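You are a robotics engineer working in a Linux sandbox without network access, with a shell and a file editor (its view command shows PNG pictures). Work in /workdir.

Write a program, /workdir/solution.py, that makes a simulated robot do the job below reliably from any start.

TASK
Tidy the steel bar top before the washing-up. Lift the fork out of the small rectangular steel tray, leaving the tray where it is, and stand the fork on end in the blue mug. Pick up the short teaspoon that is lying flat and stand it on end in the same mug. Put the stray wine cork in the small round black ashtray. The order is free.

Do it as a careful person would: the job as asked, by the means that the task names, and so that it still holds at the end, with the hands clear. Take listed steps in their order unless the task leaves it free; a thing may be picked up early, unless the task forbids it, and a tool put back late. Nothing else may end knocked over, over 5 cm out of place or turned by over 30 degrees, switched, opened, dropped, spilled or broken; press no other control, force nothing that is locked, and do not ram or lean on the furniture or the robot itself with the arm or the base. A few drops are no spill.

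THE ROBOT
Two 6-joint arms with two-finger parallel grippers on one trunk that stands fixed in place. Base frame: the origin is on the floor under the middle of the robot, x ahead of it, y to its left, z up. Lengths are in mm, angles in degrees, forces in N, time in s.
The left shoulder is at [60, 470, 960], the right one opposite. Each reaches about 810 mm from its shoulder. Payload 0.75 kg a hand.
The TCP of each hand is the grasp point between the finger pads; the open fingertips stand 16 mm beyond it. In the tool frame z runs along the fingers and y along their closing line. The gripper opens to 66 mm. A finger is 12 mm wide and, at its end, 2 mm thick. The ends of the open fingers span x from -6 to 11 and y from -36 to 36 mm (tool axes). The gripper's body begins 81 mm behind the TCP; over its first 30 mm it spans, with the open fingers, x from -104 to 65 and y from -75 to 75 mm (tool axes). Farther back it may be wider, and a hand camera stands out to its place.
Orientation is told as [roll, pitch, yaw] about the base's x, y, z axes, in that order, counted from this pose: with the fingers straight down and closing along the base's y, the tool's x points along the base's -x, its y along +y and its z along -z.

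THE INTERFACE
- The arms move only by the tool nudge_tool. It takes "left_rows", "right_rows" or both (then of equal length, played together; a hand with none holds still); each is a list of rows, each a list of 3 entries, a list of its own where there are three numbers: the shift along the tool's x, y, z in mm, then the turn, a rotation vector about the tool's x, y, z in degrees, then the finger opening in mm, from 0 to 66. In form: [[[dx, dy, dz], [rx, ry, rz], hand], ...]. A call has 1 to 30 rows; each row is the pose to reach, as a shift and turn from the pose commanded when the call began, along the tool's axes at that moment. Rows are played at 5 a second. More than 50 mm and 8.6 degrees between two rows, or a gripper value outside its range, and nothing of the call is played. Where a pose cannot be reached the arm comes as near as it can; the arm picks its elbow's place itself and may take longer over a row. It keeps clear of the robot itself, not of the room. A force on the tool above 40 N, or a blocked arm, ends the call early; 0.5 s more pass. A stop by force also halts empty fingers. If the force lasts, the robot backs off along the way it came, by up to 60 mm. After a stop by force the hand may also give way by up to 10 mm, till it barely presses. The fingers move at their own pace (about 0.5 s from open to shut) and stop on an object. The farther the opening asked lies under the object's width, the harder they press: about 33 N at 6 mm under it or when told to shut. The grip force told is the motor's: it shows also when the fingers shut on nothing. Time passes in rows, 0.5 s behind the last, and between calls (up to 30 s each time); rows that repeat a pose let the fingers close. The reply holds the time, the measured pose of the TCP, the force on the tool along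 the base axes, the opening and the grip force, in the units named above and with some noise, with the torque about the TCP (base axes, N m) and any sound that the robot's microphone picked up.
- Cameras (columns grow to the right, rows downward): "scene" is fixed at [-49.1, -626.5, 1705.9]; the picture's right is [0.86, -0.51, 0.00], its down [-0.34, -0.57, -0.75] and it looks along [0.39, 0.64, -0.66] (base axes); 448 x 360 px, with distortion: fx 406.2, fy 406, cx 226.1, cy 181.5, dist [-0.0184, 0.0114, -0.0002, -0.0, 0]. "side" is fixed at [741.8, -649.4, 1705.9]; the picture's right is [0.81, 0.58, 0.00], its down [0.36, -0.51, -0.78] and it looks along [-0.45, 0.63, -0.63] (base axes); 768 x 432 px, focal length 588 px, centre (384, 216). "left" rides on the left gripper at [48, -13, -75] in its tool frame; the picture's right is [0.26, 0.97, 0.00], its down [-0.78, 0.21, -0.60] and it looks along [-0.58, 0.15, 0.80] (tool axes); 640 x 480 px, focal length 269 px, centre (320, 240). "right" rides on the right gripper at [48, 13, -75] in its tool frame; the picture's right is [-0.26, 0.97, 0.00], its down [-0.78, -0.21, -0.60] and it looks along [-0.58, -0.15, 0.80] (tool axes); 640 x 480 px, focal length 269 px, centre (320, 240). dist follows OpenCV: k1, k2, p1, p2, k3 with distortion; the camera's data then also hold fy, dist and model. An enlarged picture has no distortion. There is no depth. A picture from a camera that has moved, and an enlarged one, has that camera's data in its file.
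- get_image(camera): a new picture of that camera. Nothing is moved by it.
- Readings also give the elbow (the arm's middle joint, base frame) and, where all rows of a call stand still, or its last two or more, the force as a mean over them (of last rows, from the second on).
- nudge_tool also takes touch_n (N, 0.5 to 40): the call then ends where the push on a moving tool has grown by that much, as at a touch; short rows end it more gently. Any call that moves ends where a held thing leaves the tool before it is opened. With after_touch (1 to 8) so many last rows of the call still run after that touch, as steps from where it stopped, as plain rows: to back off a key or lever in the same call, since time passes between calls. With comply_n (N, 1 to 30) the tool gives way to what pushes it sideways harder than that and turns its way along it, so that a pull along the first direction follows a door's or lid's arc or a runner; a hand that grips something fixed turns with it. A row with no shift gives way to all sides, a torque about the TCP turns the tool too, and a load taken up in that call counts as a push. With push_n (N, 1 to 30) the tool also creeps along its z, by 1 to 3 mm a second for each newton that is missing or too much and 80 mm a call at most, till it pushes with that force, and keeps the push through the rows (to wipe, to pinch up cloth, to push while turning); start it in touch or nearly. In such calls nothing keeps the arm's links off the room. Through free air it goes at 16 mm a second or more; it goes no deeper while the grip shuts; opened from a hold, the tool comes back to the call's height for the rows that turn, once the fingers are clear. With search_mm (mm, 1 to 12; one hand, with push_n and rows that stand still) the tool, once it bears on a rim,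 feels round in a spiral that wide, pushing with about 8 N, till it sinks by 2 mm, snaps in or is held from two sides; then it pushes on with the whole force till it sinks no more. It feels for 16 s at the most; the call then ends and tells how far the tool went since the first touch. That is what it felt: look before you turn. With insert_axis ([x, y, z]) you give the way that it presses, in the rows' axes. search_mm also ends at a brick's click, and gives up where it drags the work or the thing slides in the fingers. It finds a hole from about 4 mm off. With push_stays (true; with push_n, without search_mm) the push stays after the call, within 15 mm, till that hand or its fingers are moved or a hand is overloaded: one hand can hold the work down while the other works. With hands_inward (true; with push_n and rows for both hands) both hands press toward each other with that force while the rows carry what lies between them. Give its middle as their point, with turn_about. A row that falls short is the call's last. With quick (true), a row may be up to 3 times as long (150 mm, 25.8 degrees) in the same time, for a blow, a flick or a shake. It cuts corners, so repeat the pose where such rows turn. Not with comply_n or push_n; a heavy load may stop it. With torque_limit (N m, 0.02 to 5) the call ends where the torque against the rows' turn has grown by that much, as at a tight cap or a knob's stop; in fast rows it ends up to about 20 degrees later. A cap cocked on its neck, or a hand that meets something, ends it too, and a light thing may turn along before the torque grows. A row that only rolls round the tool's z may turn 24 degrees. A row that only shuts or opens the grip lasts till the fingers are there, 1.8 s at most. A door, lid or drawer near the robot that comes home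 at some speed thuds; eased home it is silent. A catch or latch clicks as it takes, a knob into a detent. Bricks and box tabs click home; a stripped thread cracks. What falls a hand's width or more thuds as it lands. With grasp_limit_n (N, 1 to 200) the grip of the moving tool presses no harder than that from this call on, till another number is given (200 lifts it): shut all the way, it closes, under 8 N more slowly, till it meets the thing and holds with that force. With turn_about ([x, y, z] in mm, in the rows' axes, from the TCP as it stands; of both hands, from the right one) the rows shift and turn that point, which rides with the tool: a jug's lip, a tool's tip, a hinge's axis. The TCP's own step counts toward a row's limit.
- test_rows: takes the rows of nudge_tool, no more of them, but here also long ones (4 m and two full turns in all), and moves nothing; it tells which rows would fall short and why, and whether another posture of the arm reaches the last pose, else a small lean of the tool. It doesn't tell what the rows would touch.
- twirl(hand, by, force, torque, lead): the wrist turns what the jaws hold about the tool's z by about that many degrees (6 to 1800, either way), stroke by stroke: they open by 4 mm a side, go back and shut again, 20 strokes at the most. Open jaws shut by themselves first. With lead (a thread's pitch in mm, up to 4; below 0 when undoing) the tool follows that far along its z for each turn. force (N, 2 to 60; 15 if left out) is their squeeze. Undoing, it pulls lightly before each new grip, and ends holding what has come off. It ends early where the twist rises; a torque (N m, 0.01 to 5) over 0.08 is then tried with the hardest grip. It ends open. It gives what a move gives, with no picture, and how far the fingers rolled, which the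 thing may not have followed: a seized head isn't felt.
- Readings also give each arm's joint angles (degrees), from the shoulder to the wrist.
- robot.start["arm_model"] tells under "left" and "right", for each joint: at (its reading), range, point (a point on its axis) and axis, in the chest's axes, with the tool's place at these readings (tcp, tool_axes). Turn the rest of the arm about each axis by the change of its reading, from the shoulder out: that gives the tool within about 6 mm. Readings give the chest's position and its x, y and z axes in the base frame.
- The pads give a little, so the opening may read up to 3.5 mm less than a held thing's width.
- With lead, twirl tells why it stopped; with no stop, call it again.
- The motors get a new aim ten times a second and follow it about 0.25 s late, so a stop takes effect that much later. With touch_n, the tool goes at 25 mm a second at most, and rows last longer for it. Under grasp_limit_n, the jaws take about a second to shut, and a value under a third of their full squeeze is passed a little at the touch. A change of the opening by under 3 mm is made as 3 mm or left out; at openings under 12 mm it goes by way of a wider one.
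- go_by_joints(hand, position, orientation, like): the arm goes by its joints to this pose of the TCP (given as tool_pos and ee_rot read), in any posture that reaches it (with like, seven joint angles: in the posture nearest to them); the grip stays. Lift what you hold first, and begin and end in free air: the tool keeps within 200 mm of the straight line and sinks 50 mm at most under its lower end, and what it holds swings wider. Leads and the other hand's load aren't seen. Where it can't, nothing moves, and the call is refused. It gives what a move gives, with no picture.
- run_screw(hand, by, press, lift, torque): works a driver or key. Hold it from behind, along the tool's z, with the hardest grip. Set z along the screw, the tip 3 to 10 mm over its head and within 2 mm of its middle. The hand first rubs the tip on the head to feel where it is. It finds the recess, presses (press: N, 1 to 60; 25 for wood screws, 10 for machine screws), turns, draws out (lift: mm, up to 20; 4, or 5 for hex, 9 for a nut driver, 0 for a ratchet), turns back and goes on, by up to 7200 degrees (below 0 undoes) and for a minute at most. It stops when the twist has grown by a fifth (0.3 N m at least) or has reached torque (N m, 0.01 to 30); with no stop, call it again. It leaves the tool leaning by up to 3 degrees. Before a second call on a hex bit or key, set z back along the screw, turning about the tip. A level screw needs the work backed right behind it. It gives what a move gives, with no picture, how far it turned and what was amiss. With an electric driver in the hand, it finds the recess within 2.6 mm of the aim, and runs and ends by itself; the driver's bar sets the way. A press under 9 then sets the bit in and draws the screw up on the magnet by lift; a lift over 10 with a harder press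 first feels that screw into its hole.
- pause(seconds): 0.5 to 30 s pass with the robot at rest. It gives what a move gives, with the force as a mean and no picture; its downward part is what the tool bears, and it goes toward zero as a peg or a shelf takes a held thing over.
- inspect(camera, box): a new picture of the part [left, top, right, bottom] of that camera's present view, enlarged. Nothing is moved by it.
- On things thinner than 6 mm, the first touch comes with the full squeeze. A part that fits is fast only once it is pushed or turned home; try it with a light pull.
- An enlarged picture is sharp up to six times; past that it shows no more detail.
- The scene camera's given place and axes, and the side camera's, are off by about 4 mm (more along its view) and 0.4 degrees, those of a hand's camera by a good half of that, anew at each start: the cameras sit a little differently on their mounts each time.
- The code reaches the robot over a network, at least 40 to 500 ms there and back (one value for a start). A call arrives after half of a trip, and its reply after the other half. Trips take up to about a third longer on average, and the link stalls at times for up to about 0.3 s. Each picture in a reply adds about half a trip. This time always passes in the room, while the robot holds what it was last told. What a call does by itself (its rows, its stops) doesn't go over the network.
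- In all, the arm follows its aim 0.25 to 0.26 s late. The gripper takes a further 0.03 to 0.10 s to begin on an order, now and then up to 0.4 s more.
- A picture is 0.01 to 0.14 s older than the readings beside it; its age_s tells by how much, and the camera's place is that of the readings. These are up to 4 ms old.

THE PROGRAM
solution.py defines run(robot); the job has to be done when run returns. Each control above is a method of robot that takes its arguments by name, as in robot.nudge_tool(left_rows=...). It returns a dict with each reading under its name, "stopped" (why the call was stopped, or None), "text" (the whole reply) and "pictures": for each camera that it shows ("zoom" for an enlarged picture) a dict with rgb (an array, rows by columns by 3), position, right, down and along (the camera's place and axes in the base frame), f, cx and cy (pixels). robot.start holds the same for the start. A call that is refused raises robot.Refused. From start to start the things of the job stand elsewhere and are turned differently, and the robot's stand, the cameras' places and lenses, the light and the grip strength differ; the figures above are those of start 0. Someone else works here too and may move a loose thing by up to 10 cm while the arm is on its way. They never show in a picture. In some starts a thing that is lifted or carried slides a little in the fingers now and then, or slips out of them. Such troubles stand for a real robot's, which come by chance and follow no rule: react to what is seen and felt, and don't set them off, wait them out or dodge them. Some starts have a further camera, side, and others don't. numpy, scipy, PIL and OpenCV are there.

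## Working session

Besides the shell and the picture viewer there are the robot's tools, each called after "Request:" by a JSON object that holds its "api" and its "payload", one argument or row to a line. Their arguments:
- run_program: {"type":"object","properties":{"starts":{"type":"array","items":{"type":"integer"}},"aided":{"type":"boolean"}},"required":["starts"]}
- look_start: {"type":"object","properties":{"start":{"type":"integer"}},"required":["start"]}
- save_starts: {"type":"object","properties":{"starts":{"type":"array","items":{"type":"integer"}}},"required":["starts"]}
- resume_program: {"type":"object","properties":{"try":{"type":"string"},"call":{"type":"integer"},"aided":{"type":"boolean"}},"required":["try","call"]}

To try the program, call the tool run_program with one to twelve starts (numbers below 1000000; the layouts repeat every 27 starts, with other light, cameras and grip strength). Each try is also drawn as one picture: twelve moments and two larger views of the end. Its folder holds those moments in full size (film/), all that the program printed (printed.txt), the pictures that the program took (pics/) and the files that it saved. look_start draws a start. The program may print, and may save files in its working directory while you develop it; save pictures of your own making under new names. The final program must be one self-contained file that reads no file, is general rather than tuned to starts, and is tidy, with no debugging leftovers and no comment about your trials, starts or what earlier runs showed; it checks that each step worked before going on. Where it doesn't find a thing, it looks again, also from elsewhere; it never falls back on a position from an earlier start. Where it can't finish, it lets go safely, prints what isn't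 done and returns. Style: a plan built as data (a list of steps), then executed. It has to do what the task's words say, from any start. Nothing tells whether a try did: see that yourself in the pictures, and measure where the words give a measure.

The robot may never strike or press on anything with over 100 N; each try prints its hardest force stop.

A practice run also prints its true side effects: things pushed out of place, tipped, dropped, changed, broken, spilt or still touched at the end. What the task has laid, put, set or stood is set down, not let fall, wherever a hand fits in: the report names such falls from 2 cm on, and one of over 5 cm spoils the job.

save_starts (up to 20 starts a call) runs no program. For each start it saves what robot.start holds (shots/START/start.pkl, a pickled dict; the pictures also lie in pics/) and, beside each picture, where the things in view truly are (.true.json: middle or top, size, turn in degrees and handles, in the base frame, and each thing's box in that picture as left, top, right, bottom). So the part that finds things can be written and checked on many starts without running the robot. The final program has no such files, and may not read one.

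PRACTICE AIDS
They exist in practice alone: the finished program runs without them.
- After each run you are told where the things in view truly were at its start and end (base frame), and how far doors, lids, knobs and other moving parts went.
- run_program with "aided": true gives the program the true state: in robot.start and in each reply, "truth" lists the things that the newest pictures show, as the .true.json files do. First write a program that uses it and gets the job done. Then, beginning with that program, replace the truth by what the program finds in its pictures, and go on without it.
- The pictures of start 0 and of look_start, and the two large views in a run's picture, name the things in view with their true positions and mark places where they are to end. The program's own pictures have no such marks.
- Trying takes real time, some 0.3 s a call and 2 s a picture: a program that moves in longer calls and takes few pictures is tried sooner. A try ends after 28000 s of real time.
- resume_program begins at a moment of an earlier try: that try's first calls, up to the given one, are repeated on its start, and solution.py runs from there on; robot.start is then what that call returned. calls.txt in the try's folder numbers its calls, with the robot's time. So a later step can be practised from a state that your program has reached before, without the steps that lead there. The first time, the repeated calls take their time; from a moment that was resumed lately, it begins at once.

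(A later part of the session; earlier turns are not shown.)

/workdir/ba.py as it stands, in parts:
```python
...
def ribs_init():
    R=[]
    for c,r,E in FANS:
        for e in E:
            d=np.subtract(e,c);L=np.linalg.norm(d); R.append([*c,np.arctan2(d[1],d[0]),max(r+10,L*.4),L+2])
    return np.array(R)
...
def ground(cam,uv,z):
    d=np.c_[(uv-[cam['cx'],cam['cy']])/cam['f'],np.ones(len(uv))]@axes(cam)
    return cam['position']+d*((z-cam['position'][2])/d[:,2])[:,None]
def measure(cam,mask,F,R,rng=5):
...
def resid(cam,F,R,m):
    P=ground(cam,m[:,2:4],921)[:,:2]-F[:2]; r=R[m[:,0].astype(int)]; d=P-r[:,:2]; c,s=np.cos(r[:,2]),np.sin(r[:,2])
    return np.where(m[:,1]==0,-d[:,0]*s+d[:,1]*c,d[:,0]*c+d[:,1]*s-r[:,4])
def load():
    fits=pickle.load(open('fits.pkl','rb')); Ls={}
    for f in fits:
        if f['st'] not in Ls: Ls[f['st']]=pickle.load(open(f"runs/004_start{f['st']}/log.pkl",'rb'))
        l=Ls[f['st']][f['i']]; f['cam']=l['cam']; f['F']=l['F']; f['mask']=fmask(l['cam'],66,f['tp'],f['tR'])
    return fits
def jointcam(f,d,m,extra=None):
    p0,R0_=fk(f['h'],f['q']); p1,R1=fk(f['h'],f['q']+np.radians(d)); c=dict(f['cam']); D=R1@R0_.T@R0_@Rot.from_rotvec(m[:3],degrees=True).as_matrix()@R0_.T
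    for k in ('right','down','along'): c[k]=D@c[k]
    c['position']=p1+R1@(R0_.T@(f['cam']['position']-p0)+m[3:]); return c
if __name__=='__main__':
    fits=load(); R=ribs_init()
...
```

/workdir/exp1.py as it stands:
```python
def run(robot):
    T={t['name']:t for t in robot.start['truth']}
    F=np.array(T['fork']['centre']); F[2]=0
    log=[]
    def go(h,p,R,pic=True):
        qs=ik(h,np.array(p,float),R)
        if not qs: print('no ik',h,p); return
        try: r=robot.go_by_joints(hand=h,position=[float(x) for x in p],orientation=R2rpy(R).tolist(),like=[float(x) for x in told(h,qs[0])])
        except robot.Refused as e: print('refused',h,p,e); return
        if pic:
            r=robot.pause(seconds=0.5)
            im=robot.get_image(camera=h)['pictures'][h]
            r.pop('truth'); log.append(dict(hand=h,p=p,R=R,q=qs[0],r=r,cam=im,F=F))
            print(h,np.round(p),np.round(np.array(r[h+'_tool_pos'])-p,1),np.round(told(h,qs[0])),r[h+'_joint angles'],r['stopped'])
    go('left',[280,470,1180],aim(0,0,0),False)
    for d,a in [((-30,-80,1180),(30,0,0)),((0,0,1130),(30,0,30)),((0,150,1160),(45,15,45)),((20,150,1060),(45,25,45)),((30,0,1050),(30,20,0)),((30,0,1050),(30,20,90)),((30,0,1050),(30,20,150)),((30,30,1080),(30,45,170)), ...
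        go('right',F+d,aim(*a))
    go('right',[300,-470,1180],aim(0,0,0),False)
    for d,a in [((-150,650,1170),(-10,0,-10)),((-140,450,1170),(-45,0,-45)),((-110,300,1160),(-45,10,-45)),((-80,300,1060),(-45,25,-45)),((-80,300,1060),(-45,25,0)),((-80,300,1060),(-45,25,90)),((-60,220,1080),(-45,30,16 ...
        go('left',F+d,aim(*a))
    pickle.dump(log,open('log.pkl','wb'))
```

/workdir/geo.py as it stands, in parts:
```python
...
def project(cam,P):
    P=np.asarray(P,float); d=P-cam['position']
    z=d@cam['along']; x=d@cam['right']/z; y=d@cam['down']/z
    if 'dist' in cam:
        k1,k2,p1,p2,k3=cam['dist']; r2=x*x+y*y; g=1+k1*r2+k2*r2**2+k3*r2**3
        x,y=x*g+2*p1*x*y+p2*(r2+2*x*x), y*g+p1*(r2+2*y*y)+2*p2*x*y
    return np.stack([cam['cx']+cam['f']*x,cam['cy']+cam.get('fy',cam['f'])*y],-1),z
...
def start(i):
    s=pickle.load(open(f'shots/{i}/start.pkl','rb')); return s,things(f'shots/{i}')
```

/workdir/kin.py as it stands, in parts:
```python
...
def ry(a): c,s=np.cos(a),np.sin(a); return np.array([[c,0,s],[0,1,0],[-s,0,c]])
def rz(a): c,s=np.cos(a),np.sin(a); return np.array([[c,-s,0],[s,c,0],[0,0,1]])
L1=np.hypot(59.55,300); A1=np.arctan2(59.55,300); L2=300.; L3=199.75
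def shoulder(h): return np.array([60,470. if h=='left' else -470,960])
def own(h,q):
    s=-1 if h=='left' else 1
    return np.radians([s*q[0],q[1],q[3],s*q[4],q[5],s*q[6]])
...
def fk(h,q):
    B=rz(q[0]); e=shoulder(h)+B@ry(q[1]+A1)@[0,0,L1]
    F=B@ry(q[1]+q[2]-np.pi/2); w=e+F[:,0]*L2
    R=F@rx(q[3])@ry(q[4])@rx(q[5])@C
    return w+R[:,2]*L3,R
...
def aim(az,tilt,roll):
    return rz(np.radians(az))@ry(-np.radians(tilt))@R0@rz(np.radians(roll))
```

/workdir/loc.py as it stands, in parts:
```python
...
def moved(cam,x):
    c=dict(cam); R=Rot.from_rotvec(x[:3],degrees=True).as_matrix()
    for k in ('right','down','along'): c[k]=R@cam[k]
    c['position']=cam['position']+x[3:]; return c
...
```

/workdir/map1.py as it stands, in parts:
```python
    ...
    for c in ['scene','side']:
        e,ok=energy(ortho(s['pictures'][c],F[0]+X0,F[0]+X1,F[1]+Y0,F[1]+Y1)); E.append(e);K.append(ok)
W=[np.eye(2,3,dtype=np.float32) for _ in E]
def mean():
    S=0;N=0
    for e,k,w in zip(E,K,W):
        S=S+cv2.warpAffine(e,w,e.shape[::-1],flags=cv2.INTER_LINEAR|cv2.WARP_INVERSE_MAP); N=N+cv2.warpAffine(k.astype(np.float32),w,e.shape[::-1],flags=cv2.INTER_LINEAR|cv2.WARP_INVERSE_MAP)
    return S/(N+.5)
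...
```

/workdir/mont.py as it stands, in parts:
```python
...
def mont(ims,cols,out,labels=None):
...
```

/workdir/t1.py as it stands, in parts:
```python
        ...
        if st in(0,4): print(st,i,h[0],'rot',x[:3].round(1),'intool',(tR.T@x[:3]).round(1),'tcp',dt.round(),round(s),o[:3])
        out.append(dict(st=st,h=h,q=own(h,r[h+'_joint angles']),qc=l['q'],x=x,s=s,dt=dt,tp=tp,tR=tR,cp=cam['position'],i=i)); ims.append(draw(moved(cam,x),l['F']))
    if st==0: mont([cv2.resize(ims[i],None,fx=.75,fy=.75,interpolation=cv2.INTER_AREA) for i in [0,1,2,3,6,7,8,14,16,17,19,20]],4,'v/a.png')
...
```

```bash
cd /workdir; cat > ba2.py <<'E'
from ba import *
fits=load(); R0_=ribs_init(); nA=17; N=len(R0_)
groups=sorted({(f['st'],f['h']) for f in fits})
for f in fits: f['m']=measure(moved(f['cam'],f['x']),f['mask'],f['F'],R0_)
def mk(y):
    R=R0_.copy(); R[:nA,:2]+=y[:2]; R[nA:,:2]+=y[2:4]
    E=R0_[:,:2]+R0_[:,4:5]*np.c_[np.cos(R0_[:,2]),np.sin(R0_[:,2])]+y[4:].reshape(-1,2); d=E-R[:,:2]
    R[:,2]=np.arctan2(d[:,1],d[:,0]); R[:,4]=np.hypot(*d.T); return R
y=np.zeros(4+2*N); X=np.zeros((len(groups),12))
for it in range(3):
    def res(z):
        X=z[:X_n].reshape(-1,12); y=z[X_n:]; R=mk(y); out=[]
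        for f in fits:
            x=X[groups.index((f['st'],f['h']))]; out.append(resid(jointcam(f,x[:6],x[6:]),f['F'],R,f['m']))
        return np.concatenate(out+[(X/([3]*6+[.25]*3+[1.5]*3)).ravel(),y/2.5])
    X_n=X.size
    z=np.r_[X.ravel(),y]
    for k in range(6):
        r=res(z); J=np.array([(res(z+1e-3*e)-r)/1e-3 for e in np.eye(len(z))]).T if k%3==0 else J
        w=1/(1+(r/2)**2); w[-len(z):]=1
        z=z-np.linalg.solve(J.T@(J*w[:,None]),J.T@(w*r))
    X=z[:X_n].reshape(-1,12); y=z[X_n:]; R=mk(y); r=res(z)[:-len(z)]; print(it,len(r),np.median(abs(r)),np.mean(abs(r)>3))
    for f in fits:
        x=X[groups.index((f['st'],f['h']))]; f['jc']=jointcam(f,x[:6],x[6:]); f['m']=measure(f['jc'],f['mask'],f['F'],R)
for g,x in zip(groups,X): print(g,x.round(1),[round(float(np.median(abs(resid(f['jc'],f['F'],R,f['m'])))),1) for f in fits if (f['st'],f['h'])==g])
print(R[0,:2].round(1),R[-1,:2].round(1)); print((R[:,:2]+R[:,4:5]*np.c_[np.cos(R[:,2]),np.sin(R[:,2])]).round(1).tolist())
D=[]
for f in fits:
    o=least_squares(lambda x:np.r_[resid(moved(f['jc'],x),f['F'],R,f['m']),x[:3]/1,x[3:]/4],np.zeros(6),loss='soft_l1',f_scale=1.5); D.append(o.x); f['e']=np.median(abs(o.fun[:-6]))
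print(np.std(D,0).round(2),np.abs(D).max(0).round(1),np.median([f['e'] for f in fits]))
pickle.dump((R,groups,X),open('ba2.pkl','wb'))
E
time python3 ba2.py
```

```text
0 4281 0.809148545524863 0.07638402242466713
1 4372 0.7638438133750398 0.05718206770356816
2 4358 0.7668694146810431 0.05667737494263424
(0, 'left') [ 0.1 -0.8  0.3 -0.1 -1.3  0.2 -0.   0.   0.   0.7 -0.6 -2.1] [0.5, 0.7, 0.7, 0.6, 0.5, 0.6, 0.5, 0.8, 0.5, 0.5, 0.7]
(0, 'right') [-0.8 -0.7  0.5  3.2 -2.4 -0.8  0.1  0.5 -0.   3.1  1.2 -0.2] [1.1, 0.5, 0.7, 0.6, 0.9, 0.4, 0.9, 1.0, 0.5, 1.0, 1.2, 1.4, 0.5]
(4, 'left') [ 1.1  0.1 -0.2 -1.2  0.6  1.5 -0.1  0.2  0.1 -1.7 -1.  -0.1] [2.2, 0.7, 0.7, 0.6, 0.8, 1.2, 0.5, 0.7, 0.5, 0.7, 0.7]
(4, 'right') [-1.3 -0.9  0.8  4.7 -2.6  0.9  0.1 -0.2  0.  -1.2 -0.4 -1.2] [1.0, 0.8, 1.0, 1.0, 0.8, 0.8, 0.9, 0.8, 0.6, 0.6, 0.9, 1.3, 0.9]
(7, 'left') [ 0.1 -0.9  0.5 -0.4 -1.6  1.5 -0.   0.1  0.  -0.   0.3  2.3] [0.7, 0.5, 0.9, 0.6, 0.6, 0.5, 0.9, 0.5, 0.7, 0.6, 0.6]
(7, 'right') [-0.2  1.4 -1.9  0.5  0.9 -0.4  0.3  0.   0.   1.6 -0.1 -2.5] [0.5, 0.7, 1.0, 0.8, 0.9, 0.8, 1.0, 1.1]
(9, 'left') [ 0.1  1.7 -1.8  2.8  2.5  0.7 -0.1 -0.1  0.   0.6 -0.9 -2.8] [0.8, 0.6, 0.5, 0.5, 0.5]
(9, 'right') [-0.2  0.1 -0.4  1.3 -1.4  5.5  0.1  0.1  0.   1.3  2.  -4.8] [0.9, 0.5, 0.4, 0.9, 0.9, 0.8, 1.1, 0.7, 0.5, 1.3, 0.9, 1.3, 0.6]
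[-128.1  708.4] [  63.2 -145.1]
[[-65.6, 187.5], [-19.7, 182.1], [32.0, 182.5], [81.5, 185.5], [82.1, 266.0], [77.9, 332.9], [80.4, 395.0], [77.6, 451.3], [85.5, 529.1], [81.6, 596.3], [71.4, 664.7], [79.7, 730.6], [79.2, 805.1], [72.8, 906.5], [37.7, 942.1], [21.3, 1005.9], [8.2, 1094.1], [251.6, -84.2], [253.3, -34.4], [251.9, 21.1], [251.8, 76.8], [244.9, 129.7], [204.9, 136.2], [162.2, 147.9], [112.3, 141.0], [62.6, 130.6], [12.5, 130.2], [-88.1, 125.1], [-135.5, 118.4], [-134.4, 57.4], [-136.5, 5.5], [-134.0, -46.6], [-137.4, -115.2]]
[0.31 0.36 0.2  1.82 1.74 1.35] [0.9 1.2 0.5 6.8 7.1 4.8] 0.6188565684108411
real	0m17.991s
user	0m18.835s
sys	0m0.136s
```

```bash
cd /workdir; python3 - <<'E'
s=open('exp1.py').read()
a=s.index("    go('left',[280"); b=s.index("    pickle.dump")
s=s[:a]+"""    go('left',[280,470,1180],aim(0,0,0),False)
    go('right',F+(-60,0,1180),aim(60,45,0))
    go('right',F+(-20,150,1130),aim(70,75,0))
    go('right',F+(60,150,1200),aim(80,110,170))
    go('right',F+(100,50,1100),aim(20,80,0))
    go('right',F+(-60,0,1180),aim(40,45,0),False)
    go('right',F+(-40,0,1150),aim(30,0,90),False)
    go('left',F+(-150,400,1150),aim(-80,60,0))
    go('left',F+(-150,300,1130),aim(-70,60,0))
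    go('right',F+(-40,0,1150),aim(30,0,0),False)
    go('left',F+(-150,300,1130),aim(-70,60,0))
    go('left',F+(-150,450,1130),aim(-20,55,0))
"""+s[b:]
s=s.replace("            print(h,np.round(p)","            0 and print(h,np.round(p)")
open('exp2.py','w').write(s)
E
cat kin.py exp2.py > solution.py
```

```text
(no output)
```

Request:
{"api": "run_program", "payload": {
  "starts": [0],
  "aided": true
}}

```text
start 0: the program ran to its end; ended at 42 s after 28 calls; force stops 0; side effects: none; picture: runs/005_start0/film.png
truly, at the start (base frame, mm): fork middle [420.0, -180.0, 935.0], turned 178.0 degrees; mug middle [621.0, -10.0, 968.0], turned 84.0 degrees; teaspoon middle [367.0, 0.0, 927.0], turned 172.0 degrees; wine cork middle [310.0, 82.0, 931.0], turned 46.0 degrees; ashtray middle [342.0, 320.0, 934.0], turned 47.0 degrees; cherry beer tap middle [470.0, 275.0, 1275.0], turned to -0.0 degrees (shut 0.0, open 50.0); dark beer tap middle [470.0, 385.0, 1275.0], turned to 0.0 degrees (shut 0.0, open 50.0); sink spout middle [602.0, -552.0, 1035.0], turned to -26.0 degrees (shut -42.0, open 42.0); sleeve of plastic cups middle [525.0, 300.0, 1020.0], turned 0.0 degrees; sausage tray middle [420.0, -180.0, 932.0], turned 145.0 degrees; table bin middle [615.0, 155.0, 1005.0], turned 0.0 degrees; hot tap middle [679.0, -531.0, 967.0], turned to 0.0 degrees (shut 0.0, open 180.0)
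truly, at the end (base frame, mm): fork middle [420.0, -180.0, 935.0], turned 178.0 degrees; mug middle [621.0, -10.0, 968.0], turned 84.0 degrees; teaspoon middle [367.0, 0.0, 927.0], turned 172.0 degrees; wine cork middle [310.0, 82.0, 931.0], turned 46.0 degrees; ashtray middle [342.0, 320.0, 934.0], turned 47.0 degrees; sausage tray middle [420.0, -180.0, 932.0], turned 145.0 degrees; cherry beer tap middle [470.0, 275.0, 1275.0], turned to -0.0 degrees (shut 0.0, open 50.0); sleeve of plastic cups middle [525.0, 300.0, 1020.0], turned 0.0 degrees; dark beer tap middle [470.0, 385.0, 1275.0], turned to 0.0 degrees (shut 0.0, open 50.0); table bin middle [615.0, 155.0, 1005.0], turned 0.0 degrees; spray bottle middle [635.0, 335.0, 1039.0], turned -70.0 degrees; white beer tap middle [470.0, 585.0, 1275.0], turned to -0.0 degrees (shut 0.0, open 50.0); long spoon middle [754.0, 17.0, 994.0], turned 0.0 degrees
truly, parts that move: cherry beer tap turns from 0 (shut) to 50 (open) degrees: -0 at the start, -0 to -0 on the way, -0 at the end; dark beer tap turns from 0 (shut) to 50 (open) degrees: 0 at the start, 0 to 0 on the way, 0 at the end; sink spout turns from -42 (shut) to 42 (open) degrees: -26 at the start, -26 to -26 on the way, -26 at the end; hot tap turns from 0 (shut) to 180 (open) degrees: 0 at the start, 0 to 0 on the way, 0 at the end; white beer tap turns from 0 (shut) to 50 (open) degrees: -0 at the start, -0 to -0 on the way, -0 at the end; amber beer tap turns from 0 (shut) to 50 (open) degrees: 0 at the start, 0 to 0 on the way, 0 at the end; spray bottle trigger turns from 0 (shut) to 20 (open) degrees: -0 at the start, -0 to -0 on the way, -0 at the end
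```

```bash
cd /workdir; cat > t3.py <<'E'
from ba import *; from mont import mont
R,groups,X=pickle.load(open('ba2.pkl','rb'))
L=pickle.load(open('runs/005_start0/log.pkl','rb')); cams=[]
for l in L:
    h=l['hand']; f=dict(h=h,q=own(h,l['r'][h+'_joint angles']),cam=l['cam']); x=X[groups.index((0,h))]; cams.append(jointcam(f,x[:6],x[6:]))
F=L[0]['F']
def sph(im,cam,p,r,col=(0,255,0)):
    p=np.array(p,float); d=p-cam['position']; D=np.linalg.norm(d)
    if D<r*1.2 or d@cam['along']<20: return
    d/=D; u=np.cross(d,[.3,.2,1]); u/=np.linalg.norm(u); v=np.cross(d,u); a=np.linspace(0,6.283,24)[:,None]
    uv,z=project(cam,p+r*(np.cos(a)*u+np.sin(a)*v))
    if z.min()>5 and abs(uv).max()<5000: cv2.polylines(im,[uv.astype(np.int32)],True,col,1,cv2.LINE_AA)
def cap(im,cam,a,b,r):
    for t in np.linspace(0,1,max(2,int(np.linalg.norm(np.subtract(a,b))/r/1.2))): sph(im,cam,F+np.add(a,t*np.subtract(b,a)),r)
if __name__=='__main__':
  ims=[]
  for c in cams[:4]+[cams[-1]]+[start(0)[0]['pictures']['side']]:
    im=c['rgb'][...,::-1].copy()
    for y in (455,565):
        cap(im,c,(50,y,1200),(50,y,1320),15); cap(im,c,(50,y,1185),(155,y,1185),22); sph(im,c,F+(155,y,1185),48); cap(im,c,(50,y,1185),(20,y,1110),8)
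    cap(im,c,(155,670,920),(155,670,1185),38)
    for x,z in ((430,920),(430,1080),(400,1080),(400,1120)):
        uv,d=project(c,F+[[x,y,z] for y in range(-300,600,20)])
        for p in uv[d>10]: cv2.circle(im,(int(p[0]),int(p[1])),2,(0,0,255) if x==430 else (255,0,255),-1)
    if c['rgb'].shape[1]==640: im=im[::-1,::-1] if c['down'][2]>0 else im
    ims.append(np.ascontiguousarray(im[:,-640:]))
  mont(ims,3,'v/a.png')
E
python3 t3.py
```

```text
(no output)
```

View /workdir/v/a.png

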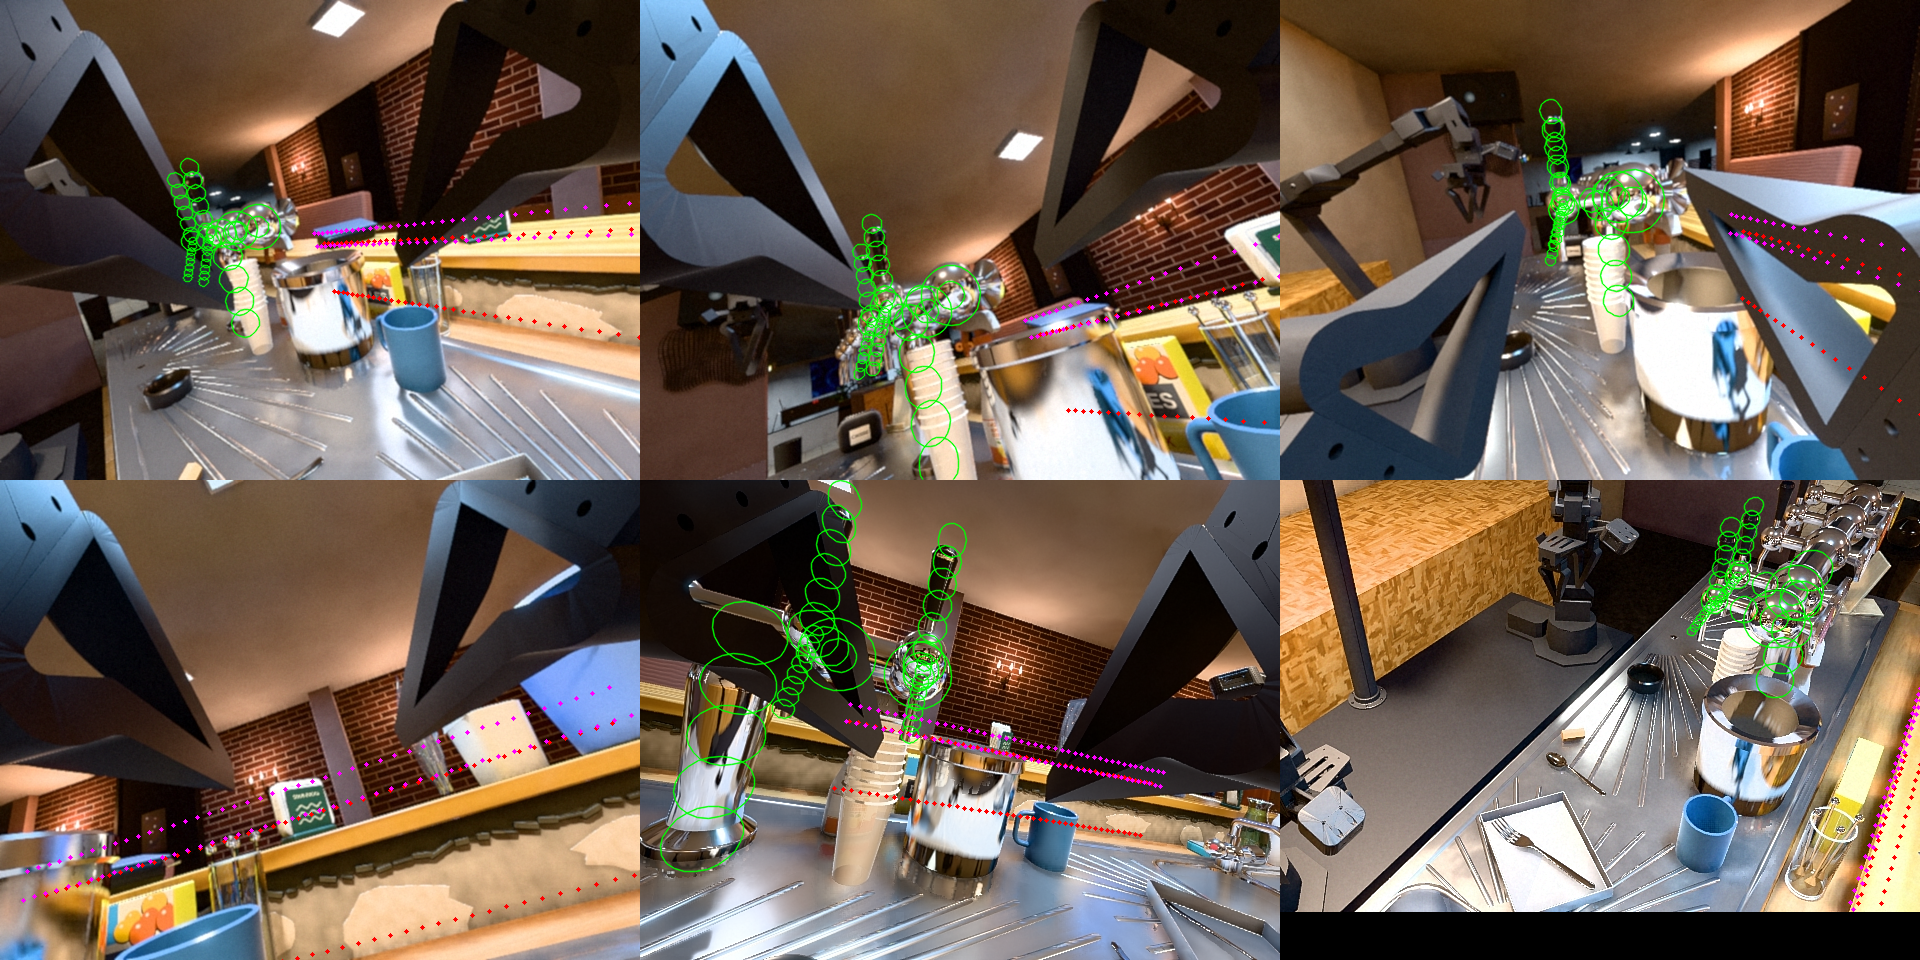

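```bash
cd /workdir; cat > t4.py <<'E'
from t3 import *
import t3
def zoom(c,p,k=3,w=640,h=480):
    uv,_=project(c,p); c=dict(c); M=np.float32([[k,0,w/2-k*uv[0]],[0,k,h/2-k*uv[1]]])
    c['rgb']=(255*(cv2.warpAffine(c['rgb'],M,(w,h),flags=cv2.INTER_CUBIC)/255.)**.7).astype(np.uint8); c['f']*=k; c['cx']=k*c['cx']+M[0,2]+.5-k/2; c['cy']=k*c['cy']+M[1,2]+.5-k/2; return c
ims=[]
for c in (cams[1],cams[2],cams[-1]):
    c=zoom(c,F+(70,455,1170),3); im=c['rgb'][...,::-1].copy()
    for p,r in [((50,455,1185),24),((18,455,1118),7),((152,455,1185),46),((105,480,1120),36),((50,455,1310),14)]: sph(im,c,F+p,r)
    ims.append(im[::-1,::-1] if c['down'][2]>0 else im)
for k in (4,5,6):
    r=L[k]['r']; h='right'; x=X[groups.index((0,h))]; q=own(h,r[h+'_joint angles'])+np.radians(x[:6]); p,Rt=fk(h,q)
    c=zoom(cams[k],p+[0,0,110],2); im=c['rgb'][...,::-1].copy()
    for a,rr in [((0,0,0),6),((0,0,-200),30),((0,0,-150),30),((-82,0,-105),28),((48,13,-75),17),((0,60,-95),20),((0,-60,-95),20),((-25,60,-95),20),((-25,-60,-95),20)]: sph(im,c,p+Rt@a,rr)
    ims.append(im[::-1,::-1] if c['down'][2]>0 else im)
mont(ims,3,'v/a.png')
E
python3 t4.py
```

```text
(no output)
```

View /workdir/v/a.png

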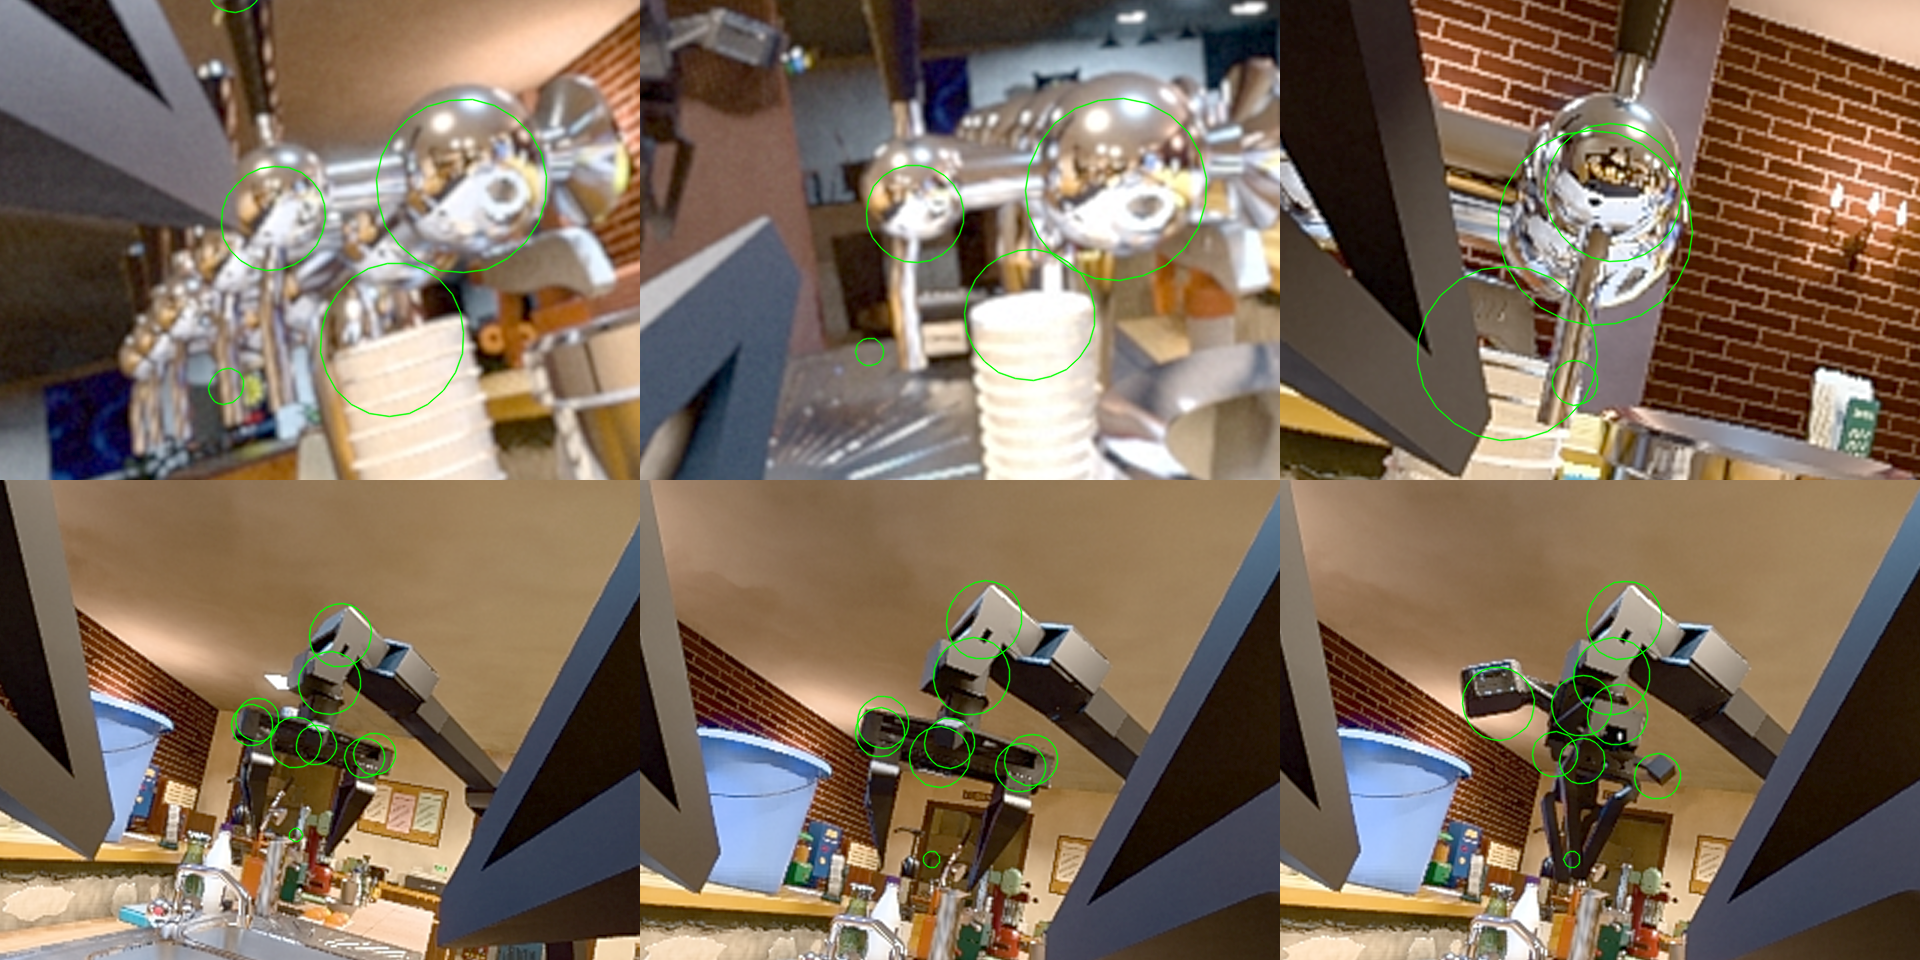

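```bash
cd /workdir; cat > t5.py <<'E'
from kin import *
np.set_printoptions(suppress=True,linewidth=150)
def jac(h,q):
    p,R=fk(h,q); J=[]
    for i in range(6):
        d=np.zeros(6); d[i]=1e-5; p1,R1=fk(h,q+d); J.append(np.r_[(p1-p)/1e-5/1000,Rot.from_matrix(R1@R.T).as_rotvec()/1e-5])
    return np.array(J).T
def pts(h,q):
    B=rz(q[0]); e=shoulder(h)+B@ry(q[1]+A1)@[0,0,L1]; p,R=fk(h,q); return np.array([e,p-R[:,2]*L3,p-R[:,2]*110,p-R[:,2]*110-R[:,0]*100])[:,2]/1000
for st in (0,4,7,9):
  L=pickle.load(open(f'runs/004_start{st}/log.pkl','rb')); E=[];T=[];G=[]
  for l in L:
    h=l['hand']; r=l['r']; q=own(h,r[h+'_joint angles'])
    if abs(q-l['q']).max()>.2: continue
    E.append(np.degrees(l['q']-q)); T.append(jac(h,q).T@np.r_[r[h+'_mean force'],r[h+'_torque']])
    G.append([(pts(h,q+1e-5*d)-pts(h,q))/1e-5 for d in np.eye(6)])
  E,T,G=map(np.array,(E,T,G))
  for j,cols in enumerate([[],[0,1,2],[1,2],[2,3],[2,3],[3]]):
    A=np.c_[T[:,j],G[:,j][:,cols]]; c=np.linalg.lstsq(A,E[:,j],rcond=None)[0]
    print(st,j,c.round(2),'res',np.std(A@c-E[:,j]).round(2),'fric deg',np.percentile(abs(T[:,j]*c[0]),[50,90]).round(2),'E range',E[:,j].min().round(1),E[:,j].max().round(1))
E
python3 t5.py
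```

```text
0 0 [-0.21] res 0.1 fric deg [0.07 0.15] E range -0.3 0.3
0 1 [ 0.06 -9.19  4.04  1.77] res 0.84 fric deg [0.04 0.18] E range -2.4 -0.0
0 2 [-0.07 -0.39  1.41] res 0.18 fric deg [0.33 0.4 ] E range -0.9 0.2
0 3 [-0.32  3.66  1.01] res 0.15 fric deg [0.03 0.07] E range -0.3 0.5
0 4 [0.02 1.91 1.76] res 0.2 fric deg [0.05 0.06] E range -0.6 0.3
0 5 [-1.73 -2.22] res 0.18 fric deg [0.05 0.16] E range -0.4 0.5
4 0 [-0.1] res 0.12 fric deg [0.04 0.09] E range -0.3 0.3
4 1 [ 0.16 -7.44  3.12  2.28] res 0.86 fric deg [0.14 0.48] E range -2.6 0.1
4 2 [-0.09  2.99 -1.56] res 0.19 fric deg [0.41 0.53] E range -1.3 0.4
4 3 [ 0.07 -5.5   0.76] res 0.16 fric deg [0.01 0.01] E range -0.5 0.2
4 4 [0.02 1.89 1.3 ] res 0.28 fric deg [0.06 0.07] E range -0.8 0.3
4 5 [-3.35 -1.03] res 0.18 fric deg [0.14 0.26] E range -0.4 0.5
7 0 [-0.17] res 0.08 fric deg [0.05 0.1 ] E range -0.2 0.2
7 1 [ 0.16 -6.5   2.86  1.77] res 0.82 fric deg [0.13 0.46] E range -2.4 0.1
7 2 [-0.05  0.23  1.03] res 0.2 fric deg [0.24 0.31] E range -1.0 0.1
7 3 [-0.4   7.19  0.47] res 0.11 fric deg [0.03 0.09] E range -0.3 0.2
7 4 [-0.04  0.55  0.75] res 0.26 fric deg [0.12 0.19] E range -0.7 0.4
7 5 [-2.78 -3.6 ] res 0.17 fric deg [0.05 0.23] E range -0.4 0.4
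9 0 [-0.21] res 0.15 fric deg [0.06 0.09] E range -0.2 0.3
9 1 [ 0.04 -8.39  4.02  1.26] res 0.89 fric deg [0.06 0.09] E range -2.3 0.1
9 2 [-0.07 -0.77  1.79] res 0.22 fric deg [0.3  0.38] E range -0.9 0.3
9 3 [0.5  2.34 0.32] res 0.13 fric deg [0.05 0.12] E range -0.3 0.4
9 4 [0.02 2.93 1.03] res 0.2 fric deg [0.06 0.09] E range -0.6 0.2
9 5 [-3.85 -0.43] res 0.15 fric deg [0.18 0.39] E range -0.4 0.7
```

```bash
cd /workdir; cat > t6.py <<'E'
from kin import *
np.set_printoptions(suppress=True,linewidth=150)
for st in (0,4,7,9):
  L=pickle.load(open(f'runs/004_start{st}/log.pkl','rb'))
  for h in ('left','right'):
    E=[];S=[];Q=[];prev=None
    for l in L:
        if l['hand']!=h: continue
        q=own(h,l['r'][h+'_joint angles'])
        if prev is not None and abs(q-l['q']).max()<.2:
            E.append(np.degrees(q-l['q'])); S.append(np.degrees(q-prev)); p,R=fk(h,q); Q.append(np.linalg.norm((p-110*R[:,2]-shoulder(h))[:2]))
        prev=q
    E,S,Q=map(np.array,(E,S,Q))
    print(st,h,' '.join(f"[{np.mean(E[S[:,j]>2,j]):.2f} {np.mean(E[S[:,j]<-2,j]):.2f}]" for j in range(6)), [(int(r),round(float(e),1)) for r,e,s in zip(Q,E[:,1],S[:,1]) if abs(s)>2])
E
python3 t6.py 2>/dev/null
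```

```text
0 left [-0.05 0.20] [0.18 2.26] [-0.17 0.79] [-0.15 0.18] [-0.16 0.43] [-0.14 0.14] [(297, 0.0), (412, 0.2), (408, 2.2), (470, 0.2), (522, 0.4), (478, 2.4)]
0 right [-0.07 0.18] [0.36 2.23] [-0.10 0.62] [0.05 0.07] [-0.01 0.33] [-0.21 0.20] [(464, 0.4), (535, 0.4), (455, 2.3), (434, 2.1), (492, 0.3), (518, 0.3), (478, 2.4), (464, 0.5)]
4 left [nan 0.13] [0.13 2.54] [-0.13 0.87] [-0.03 0.24] [-0.20 0.39] [-0.14 0.30] [(333, -0.0), (454, -0.1), (450, 2.5), (513, 0.2), (565, 0.4), (521, 2.6)]
4 right [-0.15 0.01] [0.36 2.03] [-0.12 0.67] [-0.10 0.23] [-0.03 0.30] [-0.26 0.11] [(434, 0.5), (426, 2.0), (403, 1.9), (460, 0.3), (487, 0.4), (447, 2.2), (434, 0.3)]
7 left [-0.13 0.09] [0.26 2.08] [-0.10 0.68] [0.19 0.05] [-0.25 0.55] [-0.15 0.21] [(309, 0.1), (406, 0.3), (406, 2.1), (461, 0.3), (513, 0.3)]
7 right [-0.10 nan] [0.41 2.26] [0.28 0.70] [-0.24 0.17] [-0.16 0.18] [-0.18 0.25] [(505, 2.3), (563, 0.4)]
9 left [nan 0.20] [0.20 nan] [0.06 0.73] [-0.37 nan] [-0.23 0.33] [-0.14 0.11] [(405, 0.1), (512, 0.3)]
9 right [-0.26 0.15] [0.22 2.19] [-0.06 0.69] [0.08 -0.13] [-0.09 0.38] [-0.25 0.06] [(453, 0.3), (449, 2.3), (420, 2.1), (475, 0.2), (501, 0.1), (465, 2.1), (453, 0.2)]
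```

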